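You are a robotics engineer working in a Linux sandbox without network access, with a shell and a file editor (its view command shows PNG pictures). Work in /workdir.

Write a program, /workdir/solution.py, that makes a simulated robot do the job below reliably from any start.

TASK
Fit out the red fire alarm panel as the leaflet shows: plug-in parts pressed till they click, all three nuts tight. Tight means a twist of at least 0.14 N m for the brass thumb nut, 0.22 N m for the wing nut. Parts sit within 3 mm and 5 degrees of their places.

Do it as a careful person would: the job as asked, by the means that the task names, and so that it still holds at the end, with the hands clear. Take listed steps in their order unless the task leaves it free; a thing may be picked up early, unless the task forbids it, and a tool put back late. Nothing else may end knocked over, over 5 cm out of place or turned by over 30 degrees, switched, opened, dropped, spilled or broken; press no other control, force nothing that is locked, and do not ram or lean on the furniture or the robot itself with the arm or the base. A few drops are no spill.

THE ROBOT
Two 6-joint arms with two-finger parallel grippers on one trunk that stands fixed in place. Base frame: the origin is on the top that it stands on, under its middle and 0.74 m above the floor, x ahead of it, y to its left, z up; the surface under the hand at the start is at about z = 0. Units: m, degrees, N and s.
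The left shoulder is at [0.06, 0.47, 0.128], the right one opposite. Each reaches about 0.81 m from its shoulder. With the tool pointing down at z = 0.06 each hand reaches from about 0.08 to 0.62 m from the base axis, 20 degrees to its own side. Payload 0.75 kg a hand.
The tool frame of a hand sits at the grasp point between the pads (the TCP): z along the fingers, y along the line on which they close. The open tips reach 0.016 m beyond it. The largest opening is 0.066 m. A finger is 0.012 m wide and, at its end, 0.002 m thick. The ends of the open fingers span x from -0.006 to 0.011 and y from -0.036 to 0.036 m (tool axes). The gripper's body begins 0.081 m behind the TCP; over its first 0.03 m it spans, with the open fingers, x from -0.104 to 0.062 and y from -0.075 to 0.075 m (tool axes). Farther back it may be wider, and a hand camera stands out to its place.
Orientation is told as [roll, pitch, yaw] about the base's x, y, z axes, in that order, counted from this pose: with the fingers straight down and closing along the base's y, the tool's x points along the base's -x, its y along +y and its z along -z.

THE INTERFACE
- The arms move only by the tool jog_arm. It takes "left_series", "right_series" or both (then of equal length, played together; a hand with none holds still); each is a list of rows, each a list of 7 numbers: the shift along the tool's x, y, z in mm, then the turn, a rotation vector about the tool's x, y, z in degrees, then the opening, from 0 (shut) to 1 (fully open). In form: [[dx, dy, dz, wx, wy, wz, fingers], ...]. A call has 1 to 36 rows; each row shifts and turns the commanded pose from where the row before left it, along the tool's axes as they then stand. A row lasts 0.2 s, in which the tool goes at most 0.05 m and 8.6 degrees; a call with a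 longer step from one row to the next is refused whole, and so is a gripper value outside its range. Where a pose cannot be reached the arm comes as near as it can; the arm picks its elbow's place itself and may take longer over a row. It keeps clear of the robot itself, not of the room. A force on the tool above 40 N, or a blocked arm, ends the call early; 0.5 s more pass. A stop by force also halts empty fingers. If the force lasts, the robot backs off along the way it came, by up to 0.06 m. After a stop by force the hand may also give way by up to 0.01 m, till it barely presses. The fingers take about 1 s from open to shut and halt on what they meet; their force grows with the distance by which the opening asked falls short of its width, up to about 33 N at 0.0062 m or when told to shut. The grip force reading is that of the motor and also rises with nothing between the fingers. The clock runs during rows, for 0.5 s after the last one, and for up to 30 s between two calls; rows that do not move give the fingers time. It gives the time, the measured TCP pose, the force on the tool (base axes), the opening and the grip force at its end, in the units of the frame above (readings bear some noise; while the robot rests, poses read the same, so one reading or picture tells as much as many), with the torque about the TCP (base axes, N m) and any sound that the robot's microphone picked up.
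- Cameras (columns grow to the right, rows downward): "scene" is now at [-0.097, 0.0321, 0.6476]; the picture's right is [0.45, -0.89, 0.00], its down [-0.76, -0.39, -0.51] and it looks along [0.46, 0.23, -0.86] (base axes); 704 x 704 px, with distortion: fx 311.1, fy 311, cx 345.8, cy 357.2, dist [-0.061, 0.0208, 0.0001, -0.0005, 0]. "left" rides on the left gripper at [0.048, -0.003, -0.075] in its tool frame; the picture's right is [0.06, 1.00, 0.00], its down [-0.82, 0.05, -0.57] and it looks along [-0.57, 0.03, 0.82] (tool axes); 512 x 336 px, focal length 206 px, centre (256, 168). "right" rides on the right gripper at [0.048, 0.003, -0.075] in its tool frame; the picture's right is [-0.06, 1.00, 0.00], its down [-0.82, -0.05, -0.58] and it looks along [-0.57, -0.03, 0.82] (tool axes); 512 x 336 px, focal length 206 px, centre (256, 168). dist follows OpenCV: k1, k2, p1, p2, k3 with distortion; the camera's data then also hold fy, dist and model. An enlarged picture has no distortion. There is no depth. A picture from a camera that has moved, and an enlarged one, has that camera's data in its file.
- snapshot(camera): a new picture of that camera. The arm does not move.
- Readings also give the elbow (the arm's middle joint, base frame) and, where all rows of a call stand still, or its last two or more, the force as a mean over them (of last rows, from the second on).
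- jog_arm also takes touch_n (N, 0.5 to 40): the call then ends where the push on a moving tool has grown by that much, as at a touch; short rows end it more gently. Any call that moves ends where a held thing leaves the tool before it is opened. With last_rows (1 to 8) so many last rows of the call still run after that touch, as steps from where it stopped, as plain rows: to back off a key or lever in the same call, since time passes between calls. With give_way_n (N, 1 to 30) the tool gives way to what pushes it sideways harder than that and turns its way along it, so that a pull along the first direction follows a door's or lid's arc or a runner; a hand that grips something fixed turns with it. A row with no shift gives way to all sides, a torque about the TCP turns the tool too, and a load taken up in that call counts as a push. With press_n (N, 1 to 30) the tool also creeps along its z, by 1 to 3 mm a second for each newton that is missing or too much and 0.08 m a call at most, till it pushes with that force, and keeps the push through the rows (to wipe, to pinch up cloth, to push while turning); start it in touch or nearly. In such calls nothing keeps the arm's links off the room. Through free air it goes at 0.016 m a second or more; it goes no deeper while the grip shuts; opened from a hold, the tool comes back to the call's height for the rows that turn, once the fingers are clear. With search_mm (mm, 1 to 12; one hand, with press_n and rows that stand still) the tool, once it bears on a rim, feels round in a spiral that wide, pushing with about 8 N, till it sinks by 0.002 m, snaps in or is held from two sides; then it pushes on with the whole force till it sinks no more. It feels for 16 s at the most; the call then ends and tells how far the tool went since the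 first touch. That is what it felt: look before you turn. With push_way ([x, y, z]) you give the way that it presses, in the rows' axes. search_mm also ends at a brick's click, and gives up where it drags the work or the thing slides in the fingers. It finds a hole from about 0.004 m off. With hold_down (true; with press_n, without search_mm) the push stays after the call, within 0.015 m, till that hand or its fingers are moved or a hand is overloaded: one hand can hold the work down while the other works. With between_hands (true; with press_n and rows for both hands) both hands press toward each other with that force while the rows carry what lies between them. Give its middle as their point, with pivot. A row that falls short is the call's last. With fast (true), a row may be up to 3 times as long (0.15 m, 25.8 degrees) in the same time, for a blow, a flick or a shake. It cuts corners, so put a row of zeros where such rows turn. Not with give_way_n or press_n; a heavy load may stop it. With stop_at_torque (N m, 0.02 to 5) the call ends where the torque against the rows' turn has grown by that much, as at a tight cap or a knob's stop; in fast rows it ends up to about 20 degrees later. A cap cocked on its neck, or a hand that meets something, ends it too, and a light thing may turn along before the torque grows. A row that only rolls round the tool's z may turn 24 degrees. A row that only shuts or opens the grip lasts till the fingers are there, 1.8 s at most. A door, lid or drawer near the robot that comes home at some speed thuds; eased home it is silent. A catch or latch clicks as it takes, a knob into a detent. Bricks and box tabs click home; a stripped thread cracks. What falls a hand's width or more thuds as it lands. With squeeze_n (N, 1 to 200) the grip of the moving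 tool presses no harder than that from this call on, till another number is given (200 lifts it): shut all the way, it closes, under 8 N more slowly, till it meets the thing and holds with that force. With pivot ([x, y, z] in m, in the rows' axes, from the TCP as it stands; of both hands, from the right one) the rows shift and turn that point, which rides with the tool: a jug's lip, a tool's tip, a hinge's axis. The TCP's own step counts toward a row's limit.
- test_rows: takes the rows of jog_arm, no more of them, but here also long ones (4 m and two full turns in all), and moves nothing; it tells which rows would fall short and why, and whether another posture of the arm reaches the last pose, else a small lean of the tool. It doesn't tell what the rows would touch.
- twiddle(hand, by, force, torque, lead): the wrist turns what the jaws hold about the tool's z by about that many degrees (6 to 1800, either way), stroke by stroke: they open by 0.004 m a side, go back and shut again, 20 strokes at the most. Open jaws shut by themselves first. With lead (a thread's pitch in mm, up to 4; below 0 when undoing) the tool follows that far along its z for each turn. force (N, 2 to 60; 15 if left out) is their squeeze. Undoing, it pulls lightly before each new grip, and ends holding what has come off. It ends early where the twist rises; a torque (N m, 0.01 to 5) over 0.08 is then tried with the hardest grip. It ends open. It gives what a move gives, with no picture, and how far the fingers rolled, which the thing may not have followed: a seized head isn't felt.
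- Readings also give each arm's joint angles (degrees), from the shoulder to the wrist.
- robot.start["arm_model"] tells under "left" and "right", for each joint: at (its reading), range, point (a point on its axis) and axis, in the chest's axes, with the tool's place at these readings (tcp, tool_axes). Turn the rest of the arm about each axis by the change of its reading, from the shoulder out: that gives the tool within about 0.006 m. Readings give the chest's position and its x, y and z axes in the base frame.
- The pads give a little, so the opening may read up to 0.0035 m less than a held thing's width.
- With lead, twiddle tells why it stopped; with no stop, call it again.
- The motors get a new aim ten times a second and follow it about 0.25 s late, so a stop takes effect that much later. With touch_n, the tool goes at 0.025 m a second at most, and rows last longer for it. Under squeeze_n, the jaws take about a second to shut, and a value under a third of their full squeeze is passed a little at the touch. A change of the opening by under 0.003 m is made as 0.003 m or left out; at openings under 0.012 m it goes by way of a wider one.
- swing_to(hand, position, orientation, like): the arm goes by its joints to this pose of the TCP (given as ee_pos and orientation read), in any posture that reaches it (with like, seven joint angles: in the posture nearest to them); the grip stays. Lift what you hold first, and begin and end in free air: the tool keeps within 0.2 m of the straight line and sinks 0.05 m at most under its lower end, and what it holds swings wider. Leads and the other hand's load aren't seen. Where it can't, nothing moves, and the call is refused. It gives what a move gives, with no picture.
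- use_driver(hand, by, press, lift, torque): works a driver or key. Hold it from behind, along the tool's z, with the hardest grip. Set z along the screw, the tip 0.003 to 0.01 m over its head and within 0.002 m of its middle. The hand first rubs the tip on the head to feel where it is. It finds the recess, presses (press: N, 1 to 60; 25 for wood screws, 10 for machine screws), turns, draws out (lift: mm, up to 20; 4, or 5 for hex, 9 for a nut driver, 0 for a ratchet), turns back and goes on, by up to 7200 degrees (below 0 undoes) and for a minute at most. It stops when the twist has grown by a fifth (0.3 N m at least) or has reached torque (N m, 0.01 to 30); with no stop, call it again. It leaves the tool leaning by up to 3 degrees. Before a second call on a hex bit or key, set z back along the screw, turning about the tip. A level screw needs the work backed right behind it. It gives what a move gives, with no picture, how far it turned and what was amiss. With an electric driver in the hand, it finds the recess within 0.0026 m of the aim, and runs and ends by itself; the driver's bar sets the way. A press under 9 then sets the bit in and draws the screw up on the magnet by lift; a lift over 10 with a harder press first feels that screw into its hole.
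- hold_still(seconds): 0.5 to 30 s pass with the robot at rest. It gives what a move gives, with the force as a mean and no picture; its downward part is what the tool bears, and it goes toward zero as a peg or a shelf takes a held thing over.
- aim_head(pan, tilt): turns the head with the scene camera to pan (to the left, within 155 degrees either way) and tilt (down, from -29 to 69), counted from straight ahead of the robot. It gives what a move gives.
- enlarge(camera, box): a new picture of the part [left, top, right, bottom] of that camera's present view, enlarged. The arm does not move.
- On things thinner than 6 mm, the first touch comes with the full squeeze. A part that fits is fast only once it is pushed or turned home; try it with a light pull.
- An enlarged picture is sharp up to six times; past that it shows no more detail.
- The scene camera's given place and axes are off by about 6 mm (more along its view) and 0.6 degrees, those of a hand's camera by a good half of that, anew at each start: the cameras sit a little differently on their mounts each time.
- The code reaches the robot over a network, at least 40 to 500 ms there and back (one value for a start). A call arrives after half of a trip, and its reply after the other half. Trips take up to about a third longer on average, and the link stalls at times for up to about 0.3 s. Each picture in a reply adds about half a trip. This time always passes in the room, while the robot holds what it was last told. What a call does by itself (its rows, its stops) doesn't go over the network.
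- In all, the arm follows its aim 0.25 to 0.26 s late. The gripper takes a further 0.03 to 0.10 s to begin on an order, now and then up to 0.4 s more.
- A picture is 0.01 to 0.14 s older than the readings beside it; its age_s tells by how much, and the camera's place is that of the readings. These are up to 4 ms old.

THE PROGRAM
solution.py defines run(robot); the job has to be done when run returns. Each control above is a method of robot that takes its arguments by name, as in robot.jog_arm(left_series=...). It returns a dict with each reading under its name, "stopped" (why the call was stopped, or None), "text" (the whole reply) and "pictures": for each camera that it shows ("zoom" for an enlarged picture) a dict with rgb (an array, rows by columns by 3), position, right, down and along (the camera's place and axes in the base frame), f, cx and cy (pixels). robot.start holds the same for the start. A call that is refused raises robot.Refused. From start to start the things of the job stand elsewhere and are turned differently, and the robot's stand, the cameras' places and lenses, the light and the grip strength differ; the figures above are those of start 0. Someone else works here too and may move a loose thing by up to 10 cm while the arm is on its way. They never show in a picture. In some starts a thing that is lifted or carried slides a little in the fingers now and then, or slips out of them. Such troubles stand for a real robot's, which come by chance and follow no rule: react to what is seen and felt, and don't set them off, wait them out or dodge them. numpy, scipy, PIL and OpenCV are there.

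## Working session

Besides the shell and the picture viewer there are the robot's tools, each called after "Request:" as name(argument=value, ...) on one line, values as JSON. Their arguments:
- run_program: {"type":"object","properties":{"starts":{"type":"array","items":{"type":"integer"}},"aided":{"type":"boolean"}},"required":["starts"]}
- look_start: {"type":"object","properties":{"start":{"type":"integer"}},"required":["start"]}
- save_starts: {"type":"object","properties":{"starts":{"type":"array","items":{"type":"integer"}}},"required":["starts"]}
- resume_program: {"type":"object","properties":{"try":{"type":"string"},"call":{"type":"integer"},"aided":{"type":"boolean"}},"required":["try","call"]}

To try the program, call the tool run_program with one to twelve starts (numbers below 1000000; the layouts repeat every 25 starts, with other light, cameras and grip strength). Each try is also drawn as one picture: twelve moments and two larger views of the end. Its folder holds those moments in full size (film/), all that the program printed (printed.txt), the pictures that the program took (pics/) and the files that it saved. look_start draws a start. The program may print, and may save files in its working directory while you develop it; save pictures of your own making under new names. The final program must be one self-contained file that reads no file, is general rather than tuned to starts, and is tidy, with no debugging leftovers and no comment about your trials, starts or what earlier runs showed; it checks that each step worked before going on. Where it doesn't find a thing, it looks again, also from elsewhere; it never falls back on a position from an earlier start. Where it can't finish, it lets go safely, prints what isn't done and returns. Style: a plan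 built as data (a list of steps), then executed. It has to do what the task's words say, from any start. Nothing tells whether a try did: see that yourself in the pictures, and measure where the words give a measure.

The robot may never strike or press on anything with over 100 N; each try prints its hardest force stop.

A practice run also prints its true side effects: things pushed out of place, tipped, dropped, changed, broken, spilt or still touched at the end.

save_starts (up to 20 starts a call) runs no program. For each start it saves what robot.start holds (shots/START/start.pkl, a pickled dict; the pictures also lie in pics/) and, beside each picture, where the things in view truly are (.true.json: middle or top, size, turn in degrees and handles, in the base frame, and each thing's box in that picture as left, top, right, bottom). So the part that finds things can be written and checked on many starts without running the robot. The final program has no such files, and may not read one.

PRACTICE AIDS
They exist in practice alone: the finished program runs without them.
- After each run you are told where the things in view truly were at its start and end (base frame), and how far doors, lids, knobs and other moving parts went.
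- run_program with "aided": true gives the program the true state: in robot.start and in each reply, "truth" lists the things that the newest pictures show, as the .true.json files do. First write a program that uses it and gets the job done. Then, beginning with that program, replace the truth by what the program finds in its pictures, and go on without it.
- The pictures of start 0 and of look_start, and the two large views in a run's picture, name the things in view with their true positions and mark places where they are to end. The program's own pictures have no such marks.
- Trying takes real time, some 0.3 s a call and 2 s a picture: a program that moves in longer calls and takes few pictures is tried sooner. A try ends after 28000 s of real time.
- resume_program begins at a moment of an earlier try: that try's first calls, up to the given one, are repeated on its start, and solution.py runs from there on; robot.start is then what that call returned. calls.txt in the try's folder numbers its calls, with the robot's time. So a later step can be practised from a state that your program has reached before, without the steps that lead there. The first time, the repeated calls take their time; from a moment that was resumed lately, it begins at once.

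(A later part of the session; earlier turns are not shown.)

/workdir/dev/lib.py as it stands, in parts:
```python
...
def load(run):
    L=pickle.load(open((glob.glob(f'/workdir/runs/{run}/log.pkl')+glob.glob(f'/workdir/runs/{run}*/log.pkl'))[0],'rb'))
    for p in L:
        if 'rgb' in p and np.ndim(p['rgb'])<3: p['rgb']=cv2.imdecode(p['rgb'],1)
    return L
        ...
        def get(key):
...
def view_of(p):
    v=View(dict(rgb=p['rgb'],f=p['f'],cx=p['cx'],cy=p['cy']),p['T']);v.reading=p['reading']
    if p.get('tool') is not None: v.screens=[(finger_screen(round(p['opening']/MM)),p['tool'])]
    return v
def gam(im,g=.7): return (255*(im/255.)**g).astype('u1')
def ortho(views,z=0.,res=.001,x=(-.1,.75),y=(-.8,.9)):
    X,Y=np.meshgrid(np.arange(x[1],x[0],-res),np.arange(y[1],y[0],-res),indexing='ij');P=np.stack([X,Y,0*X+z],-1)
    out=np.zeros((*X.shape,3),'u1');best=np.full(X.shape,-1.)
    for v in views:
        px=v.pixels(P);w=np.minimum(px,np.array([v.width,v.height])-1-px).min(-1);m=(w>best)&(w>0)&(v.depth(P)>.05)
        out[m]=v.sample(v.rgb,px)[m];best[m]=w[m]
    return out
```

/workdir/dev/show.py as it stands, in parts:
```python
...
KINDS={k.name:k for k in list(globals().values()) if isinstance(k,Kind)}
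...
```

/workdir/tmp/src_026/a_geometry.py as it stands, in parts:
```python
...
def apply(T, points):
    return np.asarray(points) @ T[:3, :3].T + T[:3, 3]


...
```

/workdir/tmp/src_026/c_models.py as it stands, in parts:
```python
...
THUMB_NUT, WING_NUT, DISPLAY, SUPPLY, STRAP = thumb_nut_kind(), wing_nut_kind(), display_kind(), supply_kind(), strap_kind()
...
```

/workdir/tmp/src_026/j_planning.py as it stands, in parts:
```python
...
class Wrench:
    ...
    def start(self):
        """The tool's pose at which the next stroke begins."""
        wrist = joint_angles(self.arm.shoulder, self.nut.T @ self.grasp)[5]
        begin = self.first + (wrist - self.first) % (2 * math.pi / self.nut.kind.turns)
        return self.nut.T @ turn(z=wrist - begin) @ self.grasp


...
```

View /workdir/tmp/a.jpg

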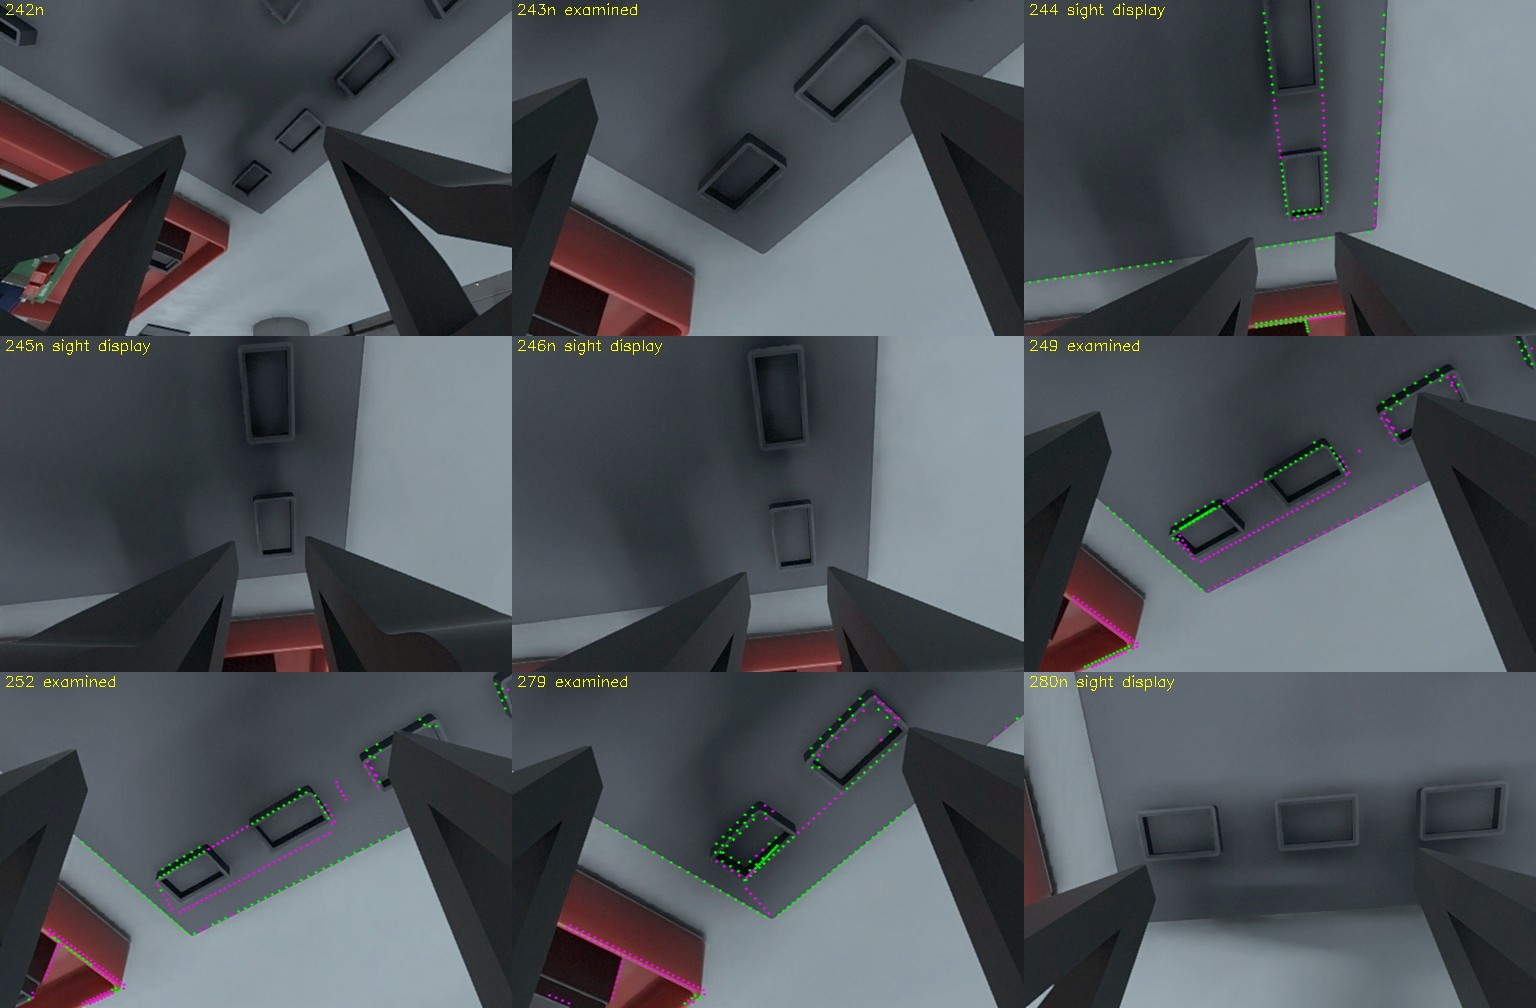

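Request:
save_starts(starts=[87])

```text
shots/87: start.pkl, pics/000_scene.true.json, pics/000_right.true.json, pics/000_left.true.json
```

```bash
cd /workdir && python3 - <<'EOF'
exec(open('/workdir/dev/lib.py').read())
s=pickle.load(open('shots/87/start.pkl','rb'))
for k,v in s.items():
    if k.startswith(('left','right','chest')): print(k,v)
print(s['arm_model']['right'])
L=load('026_start93')
for i,p in enumerate(L):
    if p.get('tag')=='survey':
        print(i,[(n,None if T is None else (apply(T,DISPLAY.middle)*1000).round(),None if T is None else T[2,:3].round(1)) for n,T,h,g,f in p['after'] if n=='display'])
idx=[i for i,p in enumerate(L) if p.get('tag')=='survey']
ims=[]
for j in (idx[1],idx[-1]):
    V=[view_of(p) for p in L[j-9:j+1] if p['side']=='scene']
    ims.append(gam(ortho(V,0.01,res=.001,x=(-.05,.7),y=(-.65,.75))))
cv2.imwrite('tmp/a.jpg',np.vstack(ims)[...,::-1],[1,90])
EOF
sed -n 140,260p src/i_survey.py
```

```text
left_ee_pos [0.3455, 0.2763, 0.2346]
left_orientation [0.3, 0.5, 0.0]
left_force [-0.9, -0.2, 1.8]
left_ft_torque [-0.02, 0.0, 0.0]
left_opening 0.0659
left_gripper_force 0.0
left_joint angles [34.1, -2.4, 0.0, 91.5, 0.0, 91.4, 34.0]
left_elbow [0.0989, 0.4439, 0.43]
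right_ee_pos [0.2887, -0.0293, 0.2705]
right_orientation [-0.8, 0.4, 0.1]
right_force [0.1, -0.7, 0.7]
right_ft_torque [0.05, -0.02, -0.02]
right_opening 0.0659
right_gripper_force 0.1
right_joint angles [62.6, 42.4, 0.0, 15.3, 0.0, 123.2, 62.4]
right_elbow [0.1732, -0.2519, 0.3101]
chest position [0.0001, -0.0001, 0.128]
chest axes [[1.0, 0.0, 0.0], [0.0, 1.0, 0.0], [0.0, 0.0, 1.0]]
{'at': [62.58, 42.36, 0.0, 15.33, -0.01, 123.19, 62.43], 'range': [[-175.0, 175.0], [-104.0, 70.0], [0.0, 0.0], [2.0, 178.0], [-175.0, 175.0], [-105.0, 126.0], [-175.0, 175.0]], 'point': [[0.06, -0.47, -0.048], [0.06, -0.47, 0.0], [0.06, -0.47, 0.0], [0.1734, -0.2515, 0.1816], [0.2512, -0.1015, 0.2885], [0.2901, -0.0265, 0.342], [0.2894, -0.0279, 0.2372]], 'axis': [[0.0, 0.0, 1.0], [-0.8876, 0.4605, 0.0], [0.0, 0.0, 0.0], [-0.8876, 0.4605, 0.0], [0.3892, 0.7502, 0.5346], [-0.8876, 0.4606, -0.0001], [-0.0069, -0.0136, -0.9999]], 'slides': [False, False, False, False, False, False, False], 'tcp': [0.2888, -0.0292, 0.1423], 'tool_axes': [[-1.0, -0.0016, 0.0062], [-0.0017, 0.9999, -0.0136], [-0.0061, -0.0136, -0.9999]]}
9 [('display', None, None)]
39 [('display', array([ 482., -351.,   18.]), array([ 0., -0.,  1.]))]
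94 [('display', array([ 261., -234.,    1.]), array([-0.4, -0.2, -0.9]))]
265 [('display', array([ 261., -234.,    2.]), array([ 0.4,  0.1, -0.9]))]
277 [('display', array([ 265., -232.,    6.]), array([-0.3, -0.1, -1. ]))]
292 [('display', None, None)]
307 [('display', array([113., 311.,   7.]), array([-0.2,  0.2, -1. ]))]
358 [('display', array([ 481., -351.,   18.]), array([ 0., -0.,  1.]))]
    @staticmethod
    def likeness(kind, tints):
        """How well tints go with a kind of thing; where it glares, its colour is washed out."""
        leeway = np.array([kind.tint[3], *[0.06 + 0.17 * norm(kind.tint[1:3])] * 2], np.float32)
        usual = [kind.tint[:3], kind.tint[:3] * (1, 0.2, 0.65) + (0.7, 0, 0)][:1 + (kind is THUMB_NUT)]
        return np.exp(-0.5 * np.min([(((tints - tint.astype(np.float32)) / leeway) ** 2).sum(-1) for tint in usual], 0))

    def cue(self, kind, free):
        """For each cell, how likely a thing of this kind is there, and for a flat one how it would be turned."""
        alike, texture = self.likeness(kind, self.tints), np.maximum.reduce(self.edges)
        if kind.size.max() < CARD.size.max():
            unlined = ~self.paint([apply(t.T, t.kind.shape.points) for t in placed(self.things) if t.kind in SUPPORTS], False)
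            odd = np.abs(cv2.GaussianBlur(alike * self.oddness(free & unlined), (0, 0), 6))
            return np.sqrt(odd) * (self.enclosure(free & unlined) + 0.01) * free, None
        if kind in (SUPPLY, DISPLAY, BATTERY, CARD):
            marks = np.sqrt(alike) * texture if kind in (SUPPLY, DISPLAY) else alike
            return cv2.GaussianBlur(marks * free, (0, 0), kind.size.max() / 5 / self.CELL) * free, None
        marks = np.where(free, texture if kind is LEAFLET else np.sqrt(alike), 0.3 * (kind is REST))
        coarse = cv2.resize(marks, None, fx=1 / 3, fy=1 / 3, interpolation=cv2.INTER_AREA)
        half = kind.size[:2] * (1, 2.8 if kind is LEAFLET else 1) / 2
        reach = int(norm(half + 0.02) / self.CELL / 3)
        grid = np.moveaxis(np.indices((2 * reach + 1,) * 2) - reach, 0, -1) * 3 * self.CELL
        yaws, matches = (np.arange(-98, -81, 4) if kind in FACING_ROBOT else np.arange(0, 180, 4)) * DEG, []
        for yaw in yaws:
            beyond = (np.abs(grid @ turn(z=yaw)[:2, :2]) - half).max(2)
            template = (beyond < 0) - 1.0 * ((beyond > 0) & (beyond < 0.02))
            matches.append(cv2.filter2D(coarse, -1, template.astype(np.float32), borderType=cv2.BORDER_CONSTANT))
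        return tuple(cv2.resize(m, self.CELLS[::-1], interpolation=cv2.INTER_NEAREST)
                     for m in (np.max(matches, 0), yaws[np.argmax(matches, 0)]))

    def best_views(self, point):
        return sorted(self.views, key=lambda v: -np.min([p := v.pixels(point), (v.width, v.height) - p]))

    def settle(self, kind, T, others):
        """Fits a thing from a rough pose; its score counts edges and colour."""
        radius, leaning = norm(kind.size) / 2, kind is BOARD or np.abs(T[2, :3]).max() < math.cos(3 * DEG)
        views = self.best_views(apply(T, kind.middle))
        views = [view for view in views if norm(view.T[:3, 3] - views[0].T[:3, 3]) < MM][:1 if radius < 0.1 else 2]
        tips = 4 * DEG if leaning or radius < 0.045 else 0.4 * DEG
        stiffness = doubt((0.01, 0.01, 6 * MM if leaning and radius > 0.03 else 1.5 * MM), (tips, tips, 0.2))
        fit = refine(views, kind.shape, T, stiffness, others, (4, 2.2, 1.3) if radius < 0.06 else (9, 5, 2.5, 1.3))
        fit.score -= borrowed(views[0], kind.shape, fit.T, others) if kind.grips else 0
        spots = apply(fit.T, kind.middle + kind.size * np.random.default_rng(0).uniform(-0.45, 0.45, (150, 3)))
        pixels = views[0].pixels(spots)
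        pixels = pixels[views[0].inside(pixels)]
        pixels = pixels[views[0].cast(pixels, [(kind.shape, fit.T), *others])[1] == 0]
        alike = self.likeness(kind, self.tint(views[0].sample(views[0].tones, pixels))) if len(pixels) > 20 else [0]
        fit.score *= min(1.0, float(np.percentile(alike, 75)) / 0.5) ** 0.5
        return fit

    def locate(self, kind, spot, view, yaw, anyhow):
        """The best fit of a thing near a spot of the map, lying as it mostly does or anyhow."""
        others = [] if kind is CASE else bodies_near(self.things, spot)
        radius, poses = norm(kind.size) / 2, []
        for rest in kind.rests if anyhow or kind in (THUMB_NUT, WING_NUT) else kind.rests[:1]:
            ground = 8 * MM if kind is BOARD else 0 if yaw is not None else ground_at(self.things, spot)
            height = apply(kind.resting(rest, 0, 0, ground), kind.middle)[2]
            x, y, _ = view.on_level(view.pixels(spot), min(height, 0.015) if kind in SUPPORTS else height)
            whole = 360 / max(kind.turns if abs(rest[2, 2]) > 0.9 else 1, 2 if kind.marked or kind in FACING_ROBOT else 1)
            if yaw is None:
                yaws = np.arange(0, whole, 15 if radius < 0.03 else 10) * DEG
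            else:
                yaws = yaw + np.add.outer(np.arange(0, whole, 180), (-3, 0, 3)).ravel() * DEG
            poses += [kind.resting(turn(z=a) @ rest, x, y, ground) for a in yaws]
        reach, grain = min(12 * MM + 0.3 * radius, 0.03), max(0.9 * MM, radius / 40)
        starts = search(view, kind.shape, poses, reach, others, grain, keep=4 if yaw is None else 2)
        starts = [T for score, T in starts if score > 0.8 * starts[0][0]]
        if kind is BOARD:
            starts = [T @ turn(y=a * DEG) for T in starts[:1] for a in (0, 7, -7)] + starts[1:]
        fit = max((self.settle(kind, T, others) for T in starts), key=lambda f: f.score, default=Fit(None))
        if anyhow and kind.grips and 0.15 < fit.score < self.SURE:
            fit = fit_leaning(view, kind.shape, fit, lambda T: self.settle(kind, T, others), others, grain)
        return fit

    def confirm(self, thing):
        """Checks that a thing is still about where it was; forgets its place if it is not."""
        kind, view, T, thing.T = thing.kind, self.best_views(thing.middle)[0], thing.T, None
        others = [] if kind in SUPPORTS else bodies_near(self.things, T[:3, 3])
        starts = search(view, kind.shape, [T], 5 * MM + 0.06 * kind.size.max(), others, 1.2 * MM, keep=1)
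        fit = self.settle(kind, starts[0][1], others) if starts else Fit(None)
        thing.T, thing.last_seen = fit.T if fit.score > self.GOOD else None, T

    def spots(self, kind, anywhere):
        """Where to look for a thing of this kind, the likeliest first: (point, view, yaw)."""
        beneath = () if kind in SUPPORTS else SUPPORTS if anywhere else (MAT, REST)
        free = self.seen & ~self.covered([t for t in placed(self.things) if t.kind not in beneath])
        for centre in [t for t in placed(self.things) if t.kind in (CASE, LEAFLET) and kind is not NEIGHBOUR][-1:]:
            free &= np.abs(self.points[..., 1] - centre.T[1, 3]) < WORKPLACE_HALF_WIDTH
        cue, yaws = self.cue(kind, free)
        apart = int(np.clip(0.3 * kind.size.max(), 0.012, 0.035) / self.CELL)
        if yaws is None:
            cue = cue * (cue == cv2.dilate(cue, np.ones((apart, apart))))
        while cue.max() > 0:
            cell = np.unravel_index(cue.argmax(), cue.shape)
            cv2.circle(cue, (int(cell[1]), int(cell[0])), apart, 0, -1)
            yield self.points[cell].astype(float), self.views[self.source[cell]], None if yaws is None else yaws[cell]

    def find(self, thing, least_score, anywhere=False, tries=None):
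        """Looks for a thing where and how it mostly lies, or else in every way."""
        kind, best = thing.kind, Fit(None, least_score)
        enough = self.FAIR if kind in (*SUPPORTS, NEIGHBOUR) else self.SURE
        for spot, view, yaw in itertools.islice(self.spots(kind, anywhere), tries or (9 if anywhere else 5)):
            fit = self.locate(kind, spot, view, yaw, anywhere)
            if fit.score > best.score:
                middle = apply(fit.T, kind.middle)
                fit.score -= 0.08 * sum(norm(p - middle) < 0.014 for p in thing.misses)
                taken = any(norm(t.middle - middle) < 0.012 for t in placed(self.things) if t.kind not in SUPPORTS)
                best = fit if fit.score > best.score and not taken else best
            if best.T is not None and best.score > enough:
                break
        thing.T, thing.votes, thing.examined = best.T, None, False
```

View /workdir/tmp/a.jpg

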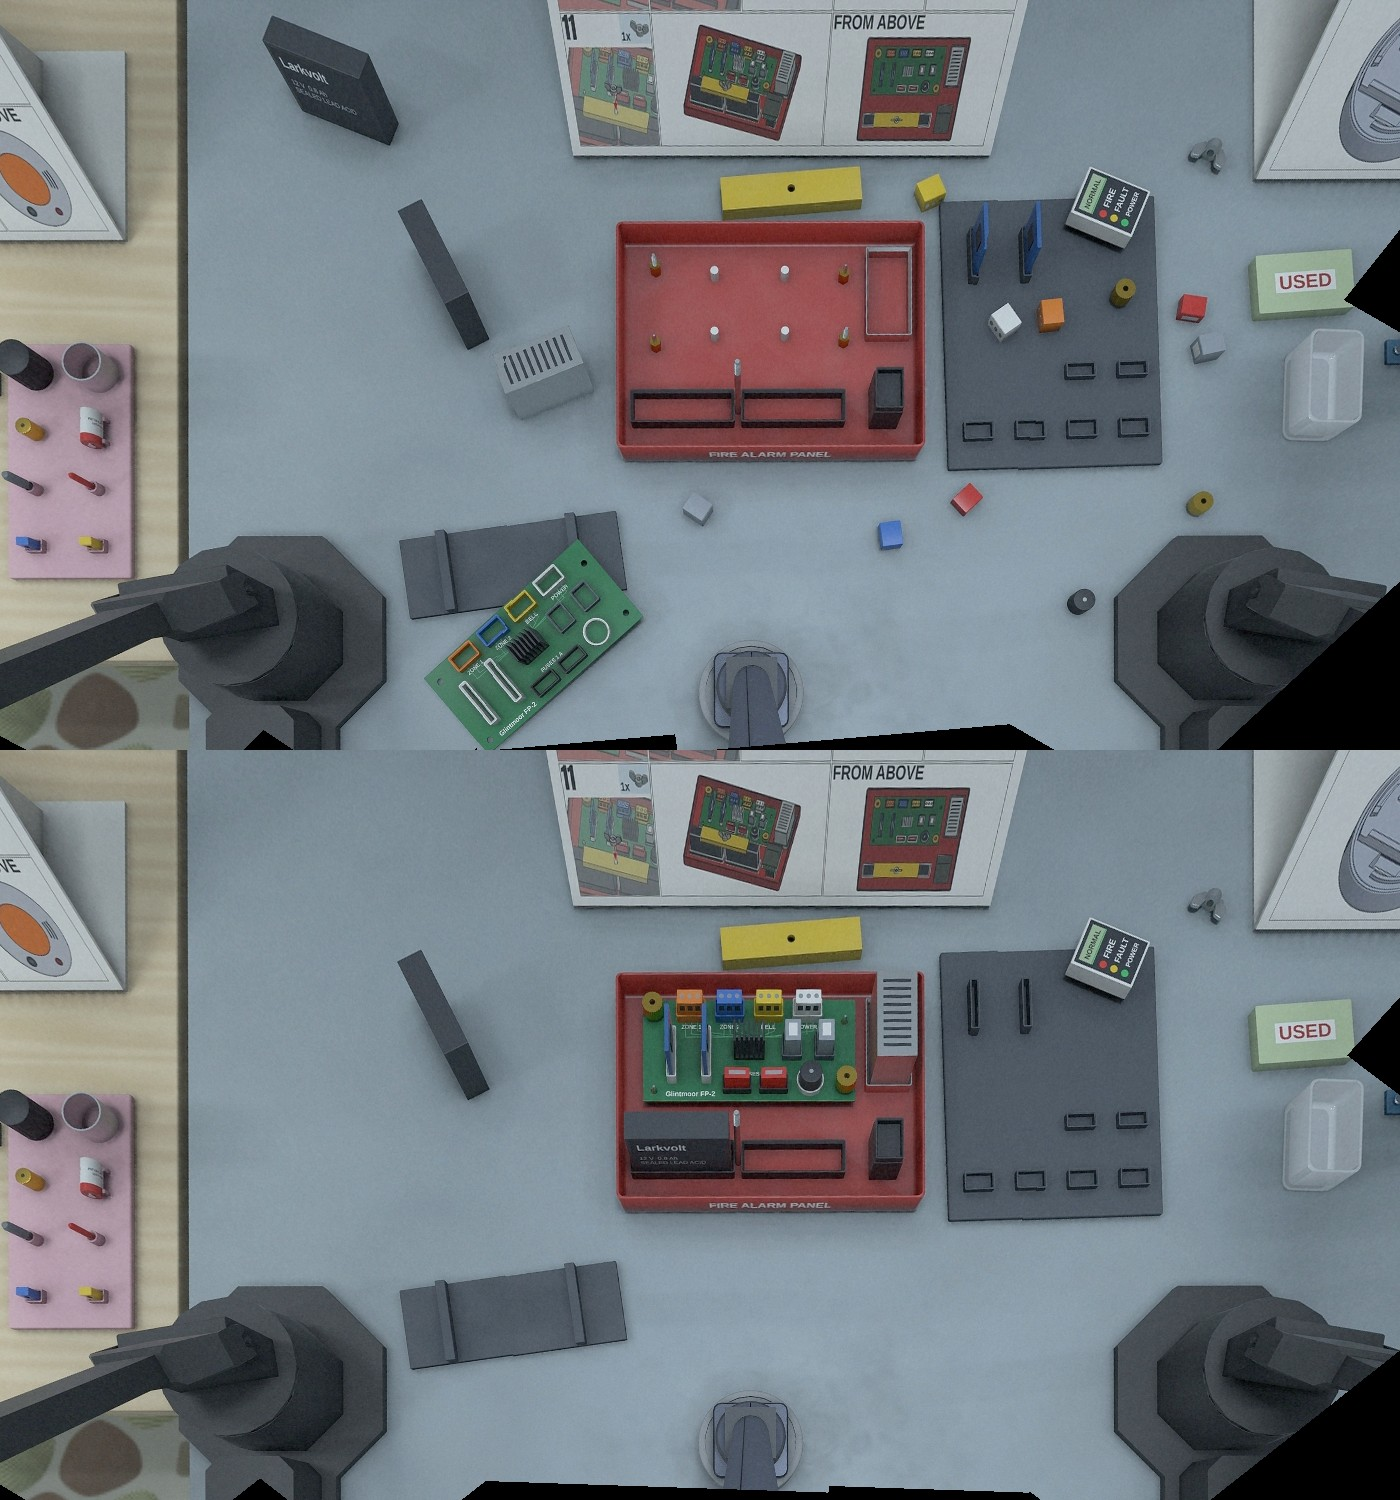

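```bash
cd /workdir && cat > tmp/t62.py <<'EOF'
exec(open('/workdir/dev/replay.py').read())
def show(run,idx):
    L=load(run)
    for j in idx:
        print('--',j,[(n[:7],*(apply(T,KINDS[n].middle)*1000).round().astype(int).tolist()) if T is not None else (n,None) for n,T,h,g,f in L[j]['after'] if not f])
show('026_start93',(39,94,265,307,358))
show('026_start91',[i for i,p in enumerate(load('026_start91')) if p.get('tag')=='survey'][1:])
EOF
python3 tmp/t62.py; grep -n "survey\|TROUBLE" runs/026_start93/trace.txt | head -12 | cut -c1-150; sed -n 1,200p src/j_planning.py
```

```text
-- 39 [('neighbo', 417, -553, 7), ('leaflet', 578, -32, 54), ('circuit', 52, 219, 22), ('mat', 371, -303, 8), ('board r', 139, 240, 7), ('strap', 510, -40, 7), ('battery', 594, 405, 30), ('battery', 464, -346, 36), ('power s', 317, 202, 23), ('display', 482, -351, 18), ('blue pl', 166, -140, 6), ('card', 445, -275, 26), ('card', 444, -223, 26), ('orange ', 383, -299, 12), ('yellow ', 510, -180, 6), ('fuse', 203, -218, 6), ('fuse', 396, -444, 5), ('thumb n', 197, -450, 7), ('thumb n', 404, -370, 13), ('white p', 376, -253, 12), ('buzzer', 99, -332, 8), ('relay', 192, 53, 7), ('relay', 354, -459, 7), ('wing nu', 549, -461, 7)]
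-- 94 [('neighbo', 417, -553, 7), ('leaflet', 578, -32, 54), ('mat', 371, -303, 8), ('board r', 139, 240, 7), ('strap', 510, -40, 7), ('battery', 595, 406, 30), ('battery', 463, -344, 38), ('power s', 317, 202, 23), ('display', 261, -234, 1), ('blue pl', 166, -140, 6), ('card', 446, -275, 26), ('card', 444, -223, 26), ('orange ', 312, -304, 13), ('yellow ', 510, -180, 6), ('fuse', 203, -217, 6), ('fuse', 396, -444, 5), ('white p', 376, -253, 13), ('buzzer', 99, -332, 8), ('relay', 192, 53, 7), ('relay', 355, -459, 7), ('wing nu', 549, -461, 7)]
-- 265 [('neighbo', 416, -552, 8), ('leaflet', 578, -32, 54), ('mat', 370, -303, 8), ('board r', 138, 240, 7), ('strap', 510, -41, 6), ('battery', 595, 406, 30), ('battery', 462, -345, 39), ('power s', 317, 202, 23), ('display', 261, -234, 2), ('wing nu', 549, -461, 7)]
-- 307 [('neighbo', 416, -551, 9), ('leaflet', 578, -32, 55), ('mat', 370, -303, 8), ('board r', 139, 240, 7), ('strap', 510, -41, 6), ('battery', 595, 406, 29), ('battery', 461, -345, 41), ('power s', 317, 202, 23), ('display', 113, 311, 7), ('wing nu', 550, -461, 7)]
-- 358 [('neighbo', 415, -551, 9), ('leaflet', 578, -32, 54), ('mat', 370, -303, 8), ('board r', 138, 240, 7), ('strap', 510, -41, 6), ('battery', 405, 297, 31), ('display', 481, -351, 18), ('wing nu', 549, -461, 7)]
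-- 39 [('neighbo', 417, -457, 6), ('leaflet', 573, 78, 53), ('circuit', 340, 454, 25), ('mat', 351, -216, 6), ('board r', 254, 397, 6), ('strap', 499, 84, 6), ('battery', 601, 481, 30), ('battery', 510, 344, 30), ('power s', 381, 351, 24), ('display', 394, -293, 17), ('blue pl', 314, -171, 11), ('card', 426, -190, 24), ('card', 427, -138, 24), ('orange ', 503, -69, 7), ('yellow ', 521, -310, 6), ('fuse', 223, -210, 10), ('fuse', 489, -216, 5), ('thumb n', 145, -100, 7), ('thumb n', 180, -355, 7), ('white p', 125, -14, 6), ('buzzer', 490, -131, 8), ('relay', 142, 35, 7), ('relay', None), ('wing nu', 235, -372, 6)]
-- 49 [('neighbo', 417, -456, 6), ('leaflet', 574, 78, 54), ('circuit', 340, 455, 25), ('mat', 351, -215, 6), ('board r', 254, 397, 6), ('strap', 499, 84, 6), ('battery', 601, 482, 30), ('battery', 510, 345, 30), ('power s', 380, 351, 24), ('display', 394, -292, 17), ('blue pl', 314, -170, 11), ('card', 427, -190, 24), ('card', 427, -138, 24), ('orange ', 504, -68, 7), ('yellow ', 521, -310, 6), ('fuse', 223, -209, 10), ('fuse', 489, -215, 5), ('thumb n', 145, -99, 7), ('thumb n', 180, -354, 7), ('white p', 125, -13, 7), ('buzzer', 490, -131, 8), ('relay', 142, 36, 7), ('relay', 122, 653, 8), ('wing nu', 235, -372, 5)]
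-- 71 [('neighbo', 417, -456, 7), ('leaflet', 573, 78, 53), ('mat', 351, -216, 6), ('board r', 254, 396, 5), ('strap', 499, 84, 6), ('battery', 602, 481, 30), ('battery', 511, 344, 30), ('power s', 380, 350, 24), ('display', 392, -292, 18), ('blue pl', 313, -171, 11), ('card', 426, -190, 24), ('card', 427, -138, 24), ('orange ', 503, -69, 7), ('yellow ', 520, -310, 6), ('fuse', 222, -210, 10), ('fuse', 488, -216, 5), ('thumb n', 62, -69, 7), ('thumb n', 180, -355, 7), ('white p', 125, -14, 6), ('buzzer', 490, -131, 8), ('relay', 142, 35, 7), ('relay', 116, 645, 8), ('wing nu', 235, -373, 5)]
-- 187 [('neighbo', 417, -456, 7), ('leaflet', 573, 78, 53), ('mat', 350, -216, 6), ('board r', 254, 397, 5), ('strap', 499, 84, 6), ('battery', 601, 481, 30), ('battery', 511, 345, 29), ('power s', 380, 350, 24), ('display', 392, -293, 18), ('fuse', 221, -211, 11), ('fuse', 487, -216, 5), ('thumb n', 180, -355, 7), ('buzzer', 488, -132, 8), ('relay', 142, 36, 6), ('relay', None), ('wing nu', 235, -373, 4)]
-- 200 [('neighbo', 417, -456, 7), ('leaflet', 574, 78, 53), ('mat', 350, -217, 6), ('board r', 254, 397, 5), ('strap', 499, 84, 6), ('battery', 601, 481, 30), ('battery', 511, 345, 29), ('power s', 380, 350, 24), ('display', 391, -293, 19), ('fuse', 221, -210, 11), ('fuse', 487, -216, 5), ('thumb n', 180, -355, 7), ('buzzer', 488, -132, 8), ('relay', 142, 35, 6), ('relay', None), ('wing nu', 235, -373, 4)]
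1: * survey
9: survey #9 missing ['circuit board', 'mat', 'board rest', 'strap', 'battery', 'battery']
52: * survey
55: survey #39 missing []
349:TROUBLE the fingers missed the orange plug #82 [0.45, 0.05, 0.04, 0.43]
357:TROUBLE the orange plug is not where it was #84 [0.19, 0.18, 0.17, 0.19]
361: * survey
364: survey #94 missing []
1371:TROUBLE the display is not where it was #247 [0.23, 0.12, 0.13, 0.3]
1384:TROUBLE the display is not where it was #250 [0.1, 0.2, 0.13, 0.19]
1402:TROUBLE the display is not where it was #255 [0.25, 0.13, 0.16, 0.43]
1406: * survey
# ---------------------------------------------------------------------------
# Planning: which hand takes a thing how, and where it is set down for a new grasp if one will not do.
# ---------------------------------------------------------------------------

ROOM_BLOCKS = blocks(np.eye(4), spans([(-500, 1000, -1500, 1500, -100, 0), (735, 1000, -1500, 1500, 0, 1000),
                                       span(-30, 0, 140, 100, 60, 700)]))
EASY_LOW, EASY_HIGH = np.array([[-170, -100, 29, -125, 15, -168], [170, 68.5, 148, 125, 120, 168]]) * DEG
EASE = np.array([10, 6, 30, 70, 20, 25]) * DEG
UNEASE = np.array([1, 1, 3, 2, 1, 1])
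MOST_TILT = 50 * DEG
HOVER = 0.04
SPARE_OPENING = 7
COST_OF_SETTING_DOWN, COST_OF_STANDING_A_CARD, COST_OF_PUTTING_BACK = 3.0, 5.0, 15.0
WIDE_BERTH, COST_OF_SHORTFALL = 0.03, 0.12 / MM
FOLDS = np.array([(-5, 100, 0, 85), (-33, 105, 0, 108)]) * DEG    # the middle joints of an arm that is drawn in
DETOURS = np.array([(-45, -20, 70, -40, 40, -160), (45, 25, 110, 40, 100, 160)]) * DEG
HAND_CORNERS = np.array([(0, 33, -20, 1000), (0, -33, -20, 1000), (-108, 0, -110, 1000)]) * MM
EYE = (0.048, 0, -0.075)    # about where a hand's camera is in the tool's frame


def obstacles(things):
    """A thing that is out of sight counts where it was last seen."""
    lost = [blocks(t.last_seen, t.kind.hull) for t in things if t.T is None and t.last_seen is not None]
    return np.vstack([ROOM_BLOCKS, ROBOT_BLOCKS, *(thing.blocks for thing in placed(things)), *lost])


def opening_for(width):
    """How far the fingers open, in millimetres, to take or leave something so wide."""
    return min(max(width + SPARE_OPENING, 13), FULL_OPENING / MM)


def tilts(tools):
    return np.arccos(np.clip(-tools[..., 2, 2], -1, 1))


def ways_to_set_down(thing, askew):
    """Upright, or as it lies; one that cannot be stood up in one move may go on another face.

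    A wing nut rights itself from a lean, and lies still only on its wings' ends."""
    kind, now = thing.kind, levelled(thing.T)
    lying = bool(now[2, 2] < 0.5)
    if kind is WING_NUT:
        return [UPRIGHT, turn(x=34 * DEG), ON_WINGS] + [thing.T] * (lying and askew)
    roundabout = lying and (now[2, 2] < -0.5 or all(abs(now[2, axis]) > 0.5 for axis, _, _ in kind.grips if axis < 2) and kind.turns < 3)
    return [UPRIGHT] + [now] * lying + [rest for rest in kind.rests if abs(rest[2, 2]) < 0.5 and roundabout]


def posture_cost(q):
    room = np.nan_to_num(np.minimum(q - EASY_LOW, EASY_HIGH - q), nan=-1)
    return np.where((room > 0).all(-1), np.maximum(1 - room / EASE, 0) ** 2 @ UNEASE, np.inf)


def gap_to_base(arm, tools):
    """About how much nearer to its own base an arm would let its hand come."""
    points = tools[..., :3, :] @ HAND_CORNERS.T - np.r_[arm.shoulder[:2, 3], 0.02][:, None]
    return np.linalg.norm(points, axis=-2).min(-1) - 0.146


def pose_cost(arm, tools):
    """How ill these poses suit an arm; those near which it has come to grief count as worse."""
    gap = gap_to_base(arm, tools)
    cost = posture_cost(joint_angles(arm.shoulder, tools)) + np.where(gap > -0.012, 3 * np.maximum(1 - gap / 0.022, 0) ** 2, np.inf)
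    return cost + sum(2.0 * (np.abs(tools - tool)[..., :3, :] * (1, 1, 1, 10) < 0.35).all((-1, -2)) for tool in arm.shunned)


def reach_cost(arm, tools):
    return pose_cost(arm, tools) + pose_cost(arm, raised(tools, HOVER)) + (tilts(tools) / MOST_TILT) ** 2


def crowding_cost(tools, widths, fixed, least=0.5 * MM, rises=(0, 0.015, HOVER)):
    """How near the hand comes to other things on its way down to these poses; what lies beneath it counts less."""
    beneath = (fixed[:, 3:5].min(1) > 0.045) & (fixed[:, 2] + fixed[:, 5] < 0.02)
    gap, lowest = np.zeros((2, len(tools)))
    for width in np.unique(widths):
        boxes, these = hand_boxes(width, opening_for(width)), widths == width
        gap[these] = np.min([clearance(blocks(raised(tools[these], z), boxes), fixed[~beneath]) for z in rises], 0)
        lowest[these] = clearance(blocks(tools[these], boxes), fixed[beneath])
    free, gap = (gap > least) & (lowest > least - 0.5 * MM), np.minimum(gap, lowest + 3 * MM)
    return np.where(free, 2.5 * np.maximum(1 - gap / (5 * MM), 0) ** 2 + 0.5 * (1 - gap / FAR_ENOUGH), np.inf)


@functools.lru_cache(maxsize=None)
def grasps_of(kind):
    """The tool's poses in a thing's own frame, the widths gripped there, and the cost of each grasp.

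    A card is best held so that the hand's camera sees its face, and nothing by a width that the fingers barely span."""
    rows, depths = [], {WING_NUT: (7, 4), CARD: (2.5, 1, -0.5, -2)}.get(kind, (2.5, 1, -0.5))
    for axis, width, spots in kind.grips:
        flips = (1, -1) if kind.turns == 1 or axis == 2 else (1,)
        for spot, angle, flip, depth in itertools.product(spots, range(0, 360, 15), flips, depths):
            y = flip * np.eye(3)[axis]
            z = rotation(y * angle * DEG) @ np.eye(3)[axis - 1]
            tool = pose(np.multiply(spot, MM), np.c_[np.cross(y, z), y, z])
            tool = tool @ shift(-PAD_MIDDLE, 0, depth * MM - TIP)
            edge_on = max(1 - abs(unit(apply(tool, EYE) - kind.middle)[0]) / 0.38, 0) if kind is CARD else 0
            tight = opening_for(width) < width + SPARE_OPENING
            rows.append((tool, width, 0.15 * (4 - depth) + 1.5 * norm(spot[:2]) * MM / kind.size.max() + 5 * edge_on + 6 * tight))
    tools, widths, costs = map(np.array, zip(*rows))
    own = blocks(np.eye(4), kind.hull)
    free = np.array([clearance(blocks(tool[None], hand_boxes(w + 1, opening_for(w))), own)[0] > 0 for tool, w in zip(tools, widths)])
    return tools[free], widths[free], costs[free]


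def clear_spots(things, kind):
    """Spots where a thing can be set down, within reach of both hands and of each."""
    grid = np.array(list(itertools.product(np.arange(0.08, 0.5, 0.02), np.arange(-0.4, 0.41, 0.02), [0])))
    whole_case = [blocks(t.T, spans([span(0, 0, 300, 220, 0, 30)])) for t in placed(things) if t.kind is CASE]
    radius, fixed = norm(kind.size[:2]) / 2 + 4 * MM, np.vstack([obstacles(things), *whole_case])
    grid[:, 2] = [ground_at(things, point) for point in grid]
    probes = np.array([pose(point) for point in grid])
    rim = np.array(circle(0, 0, 2 * radius, 0, 8))
    level = [point[2] < 8 * MM and all(abs(ground_at(things, point + p) - point[2]) < MM for p in rim) for point in grid]
    cost = np.where(level, 0.0, np.inf)
    for weight, spare, low in ((np.inf, 0, 2), (2, 15, 8), (1, 35, 15), (0.5, 80, 45)):
        side = 2 * (radius / MM + spare)
        cost += np.where(clearance(blocks(probes, spans([span(0, 0, side, side, low, 150)])), fixed) > 0, 0, weight)
    spots = []
    for wish in ((0.17, 0), (0.2, 0), (0.22, 0.15), (0.22, -0.15)):
        best = np.argmin(cost + np.linalg.norm((grid[:, :2] - wish) * (5, 20), axis=1))
        spots += [grid[best]] * bool(np.isfinite(cost[best]))
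        cost[np.linalg.norm(grid - grid[best], axis=1) < 0.05] = np.inf
    return spots


class Route:
    """The cheapest chain of grasps that takes a thing from where it is to its seat or, with no seat, out of the way.

    With askew, it may begin with a grasp that is not square to the thing's faces and serves only to fetch it."""

    def __init__(self, arms, things, thing, seat=None, tilt_cost=0, askew=False):
        self.arms, self.thing, self.kind = arms, thing, thing.kind
        self.others = [t for t in things if t is not thing]
        self.fixed = obstacles(self.others)
        self.tools, self.widths, self.own_cost = grasps_of(self.kind)
        self.skewed = np.zeros(len(self.tools), bool)
        lying = shift(z=max(0, ground_at(self.others, thing.middle) - apply(thing.T, self.kind.corners)[:, 2].min())) @ thing.T
        if self.kind is WING_NUT and lying[2, 2] < 0.5:
            self.add_grounded_grasps(lying)
        if thing.holder:
            self.add_grasps(inverse(thing.grasp)[None], [thing.width], [0], thing.askew)
        elif askew:
            self.add_skewed_grasps(lying)
        self.held = np.arange(len(self.tools)) < bool(thing.holder)
        self.least_gaps = np.where(self.held, -1.5 * MM, 0.5 * MM)
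        self.seat, self.stations, self.station_costs = seat, [], np.zeros((0, len(arms), len(self.tools)))
        self.seat_costs = np.full((len(arms), len(self.tools)), np.inf)
        if thing.holder:
            self.first_costs = self.seat_costs.copy()
            self.first_costs[arms.index(thing.holder), 0] = 0
        else:
            self.first_costs, variants = self.site_costs(lying, as_found=True)
        if seat is not None:
            self.seat_costs = self.site_costs(seat)[0] + self.unsteadiness() + tilt_cost * (tilts(self.tools) / (45 * DEG)) ** 2
        self.solve()
        if self.cost > COST_OF_SETTING_DOWN + 1 + self.first_costs.min():
            self.add_stations()
        self.works = bool(np.isfinite(self.cost))
        self.arm, self.width, self.askew = arms[self.first[0]], self.widths[self.first[1]], self.skewed[self.first[1]]
        if not thing.holder:
            self.grasp = inverse(self.kind.likenesses[variants[self.first]] @ self.tools[self.first[1]])

    def add_grasps(self, tools, widths, costs, skewed):
        self.tools, self.widths, self.own_cost = np.vstack([tools, self.tools]), np.r_[widths, self.widths], np.r_[costs, self.own_cost]
        self.skewed = np.r_[np.full(len(tools), skewed), self.skewed]

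    def add_skewed_grasps(self, T):
        """Adds grasps from every side that a hand can reach, with the fingertips clear of the ground."""
        angles = list(itertools.product(range(0, 360, 10), range(-48, 49, 8), (-24, -12, -6, 0, 6, 12, 24)))
        axes, corners = Rotation.from_euler("ZYX", angles, degrees=True).as_matrix() @ TOOL_DOWN, apply(T, self.kind.corners)
        for axis, _, spots in self.kind.grips:
            skews = np.arccos(np.minimum(np.abs(axes[:, :, 1] @ T[:3, axis]), 1)) * (self.kind.turns < 3 or axis == 2)
            for spot in apply(T, np.multiply(spots, MM)):
                tools = np.array([pose(spot, R) for R in axes]) @ shift(-PAD_MIDDLE, 0, 2.5 * MM - TIP)
                widths = 2 * np.ceil(np.abs(axes[:, :, 1] @ (corners - spot).T).max(1) / MM)
                slope, heel = np.abs(axes[:, 2, 1]) * (widths / 2 + 5.5) * MM, np.abs(axes[:, 2, 0]) * 5.5 * MM
                tips = np.maximum(spot[2] - 2 * MM, corners[:, 2].min() + slope + heel + 1.5 * MM)
                tools[:, 2, 3] += tips - (spot[2] - 2 * MM)
                keep = (skews < 40 * DEG) & (widths < 58) & (tilts(tools) < MOST_TILT) & (tips + slope - heel < corners[:, 2].max() - 3 * MM)
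                keep[keep] = np.isfinite(np.min([reach_cost(arm, tools[keep]) for arm in self.arms], 0))
                self.add_grasps(inverse(T) @ tools[keep], widths[keep], 2 + (skews[keep] / (15 * DEG)) ** 2, True)

    def add_grounded_grasps(self, T):
        """Adds grasps that take a lying wing nut however it has rolled, with a fingertip down on the ground."""
        across, ground, middle = unit(T[:3, 0] * (1, 1, 0.7)), apply(T, self.kind.corners)[:, 2].min(), apply(T, (0, 0, 0.011))
        for y, pitch in itertools.product((across, -across), np.arange(-48, 49, 8) * DEG):
            down = unit(y * y[2] - UP)
            z = rotation(y * pitch) @ down
            tool = pose(axes=np.c_[np.cross(y, z), y, z])
            toe = apply(tool, (PAD_MIDDLE + np.clip(-20 * tool[2, 0], -5.7, 6) * MM, 0, TIP))
            tool[:3, 3] = middle + down * (ground + (1.1 + 24.5 * abs(y[2])) * MM - middle[2]) / down[2] - toe
            self.add_grasps((inverse(T) @ tool)[None], [35.5], [0.8 + abs(y[2]) * (4 + 30 * pitch ** 2)], False)

    def unsteadiness(self):
        """How readily the thing swivels in each grasp when it meets its seat."""
        off_middle = np.linalg.norm((self.tools @ (PAD_MIDDLE, 0, TIP, 1))[:, :2], axis=1)
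        return np.where(self.skewed, np.inf, (off_middle / 0.04) ** 4 + 8 * (self.kind is WING_NUT) * (self.widths > 30))

    def turning_cost(self, T):
        """A thing that is held askew cannot be turned over."""
        return np.where(self.skewed & (T[2, :3] @ self.thing.T[2, :3] < 0.8), np.inf, 0)
```

```bash
cd /workdir && sed -n '/^def travel_path/,$p' src/j_planning.py; sed -n '/^def /p;/^class /p' src/j_planning.py | tail -14; cat src/h_clearance.py | head -64
```

```text
def travel_path(arm, goal, own, fixed):
    """Joints that take the hand clear of everything to the goal; the farther from both ends, the wider the berth it keeps."""
    def room(joints):
        tools = np.array([tool_pose(arm.shoulder, q) for q in joints])
        return tools[:, :3, 3], np.minimum(clearance(np.array([moved(own, T) for T in tools]), fixed, WIDE_BERTH), gap_to_base(arm, tools) - 0.01)

    def ways_out(q):
        T = tool_pose(arm.shoulder, q)
        lowest, inward = corners_of(moved(own, T))[..., 2].min(), (arm.shoulder[:3, 3] - T[:3, 3]) * (1, 1, 0)
        easier = unit(inward) * np.sign(norm(inward) - 0.3)
        poses = [pose(back * easier + max(height - lowest, 0.01) * UP) @ T for height in (0.07, 0.12, 0.17) for back in (0, 0.03, 0.08)]
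        above = [p for p in joint_angles(arm.shoulder, np.array(poses)) if np.isfinite(posture_cost(p))]
        above.append(q + np.array([0, -1, 0, 0, 1, 0]) * max(0.12 - lowest, 0.02) / 0.5)
        onward = [(p, np.r_[p[0], fold, p[5]]) for p in above for fold in FOLDS]
        onward += [(p, p * (0.75, 1, 1, 1, 1, 1)) for p in [q, *above[::3]] if abs(q[0]) > 50 * DEG]
        return [[q], *([q, p] for p in above), *([q, p, r] if p is not q else [q, r] for p, r in onward)]

    @functools.lru_cache(maxsize=None)
    def shortfall(a, b):
        places, gaps_along = room(np.linspace(a, b, 2 + int(np.abs(np.subtract(b, a) * (20, 20, 15, 8, 8, 5)).max())))
        wanted = np.minimum((end_gaps + 0.2 * np.linalg.norm(places[:, None] - ends, axis=2)).min(1), WIDE_BERTH)
        return np.inf if (gaps_along < np.minimum(wanted, 9 * MM) - 5 * MM).any() else max((wanted - gaps_along).max() - MM, 0)

    def length(stops):
        return sum(0.15 + np.abs((b - a) * (1.5, 3, 2, 1, 1, 1)).max() for a, b in itertools.pairwise(stops))

    def ways():
        outs, backs = ways_out(arm.joints), ways_out(goal)
        yield from sorted(((out, back) for out in outs for back in backs), key=lambda way: length(way[0] + way[1][::-1]))
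        for via in np.random.default_rng().uniform(*DETOURS, (150, 6)):
            via[0] += (arm.joints[0] + goal[0]) / 2
            yield from ((out + [via], back) for out in outs[:4] for back in backs[:4] if best is None)

    (ends, end_gaps), best, least = room([arm.joints, goal]), None, np.inf
    for out, back in ways():
        stops = out + back[::-1]
        legs = [*itertools.pairwise(out), *itertools.pairwise(back), (out[-1], back[-1])]
        costs = (length(stops) + COST_OF_SHORTFALL * shortfall(tuple(a), tuple(b)) for a, b in legs)
        if length(stops) < least and len(costs := list(itertools.takewhile(lambda cost: cost < least, costs))) == len(legs):
            best, least = stops, max(costs)
    if best is None:
        raise Trouble(f"no clear way for the {arm.side} arm")
    return [q for a, b in itertools.pairwise(best) for q in [*arm.sweep(b, a), b]]


def crowding_cost(tools, widths, fixed, least=0.5 * MM, rises=(0, 0.015, HOVER)):
def grasps_of(kind):
def clear_spots(things, kind):
class Route:
class Wrench:
def fingertip_on(arms, others, thing):
def overlook(arm, point, things):
def outlooks(arm, case):
def viewpoint(arm, thing, others, near):
def peephole(arm, tool, load, point, fixed):
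def carried_blocks(arm, jaws, load):
def moved(own, T):
def headroom(arm, T, own, fixed):
def travel_path(arm, goal, own, fixed):
# ---------------------------------------------------------------------------
# Clearance. A block is a row of numbers: middle, half size, and a 3 x 3 matrix of axes.
# ---------------------------------------------------------------------------

FAR_ENOUGH = 12 * MM
PAD_MIDDLE, TIP = 4.3 * MM, 16 * MM


def blocks(T, boxes):
    """Boxes carried by one or many poses."""
    T = T[..., None, :, :]
    middles = (T[..., :3, :3] @ boxes[..., :3, None])[..., 0] + T[..., :3, 3]
    return np.concatenate([middles, np.broadcast_to(boxes[..., 3:], middles.shape),
                           np.broadcast_to(T[..., :3, :3].reshape(*T.shape[:-2], 9), (*middles.shape[:-1], 9))], -1)


@functools.lru_cache(maxsize=None)
def hand_boxes(narrow, wide):
    """The room that the hand needs while its fingers move between two openings, given in millimetres."""
    rows = [(-40, 40, -80, 80, -78, -115), (28, 70, -18, 18, -64, -104), (-120, -36, -28, 28, -100, -169),
            (-45, 45, -50, 50, -112, -245)]
    for side in (-1, 1):
        for near, far in itertools.pairwise((0, 3, 8, 15, 25, 37, 50)):
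            rows.append((-0.6 - 0.346 * far, 9.6 + 0.198 * far, side * (narrow / 2 + 0.095 * near),
                         side * (wide / 2 + 1.9 + 0.44 * far), 16 - near, 16 - far))
        rows.append((-26, 33, side * (narrow / 2 + 4), side * (wide / 2 + 32), -34, -81))
    return spans(rows)


def extents(group):
    return (np.abs(group[..., 6:].reshape(*group.shape[:-1], 3, 3)) @ group[..., 3:6, None])[..., 0]


def gaps(a, b):
    """The distance between the blocks of each pair, or somewhat less; below nothing where they overlap."""
    axes = a[:, 6:].reshape(-1, 3, 3).transpose(0, 2, 1)
    R, t = axes @ b[:, 6:].reshape(-1, 3, 3), axes @ (b[:, :3] - a[:, :3])[..., None]
    size, ha, hb = np.abs(R), a[:, 3:6, None], b[:, None, 3:6]
    i, j = [1, 2, 0], [2, 0, 1]
    of_a = np.abs(t) - ha - (size * hb).sum(2, keepdims=True)
    of_b = np.abs((t * R).sum(1, keepdims=True)) - hb - (size * ha).sum(1, keepdims=True)
    of_both = (np.abs(t[:, j] * R[:, i] - t[:, i] * R[:, j]) - ha[:, i] * size[:, j] - ha[:, j] * size[:, i]
               - hb[..., i] * size[..., j] - hb[..., j] * size[..., i])
    of_both = np.where(size < 0.999, of_both / np.sqrt(np.maximum(1 - R ** 2, 1e-3)), -1.0)
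    return np.maximum.reduce([g.max((1, 2)) for g in (of_a, of_b, of_both)])


def clearance(moving, fixed, most=FAR_ENOUGH):
    """For each set of moving blocks, the least distance from the fixed ones, counted up to so much."""
    least = np.full(len(moving), most)
    reach, size = extents(moving) + most, extents(fixed)
    low, high = moving[..., :3] - reach, moving[..., :3] + reach
    for block, below, above in zip(fixed, fixed[:, :3] - size, fixed[:, :3] + size):
        if len(moving) and (low.min((0, 1)) < above).all() and (high.max((0, 1)) > below).all():
            which, piece = np.nonzero(((low < above) & (high > below)).all(2))
            np.minimum.at(least, which, gaps(moving[which, piece], np.broadcast_to(block, (len(which), len(block)))))
    return least


def corners_of(group):
    signs = np.array(list(itertools.product((-1, 1), repeat=3)))
    return group[:, None, :3] + (signs * group[:, None, 3:6]) @ group[:, 6:].reshape(-1, 3, 3).transpose(0, 2, 1)
```

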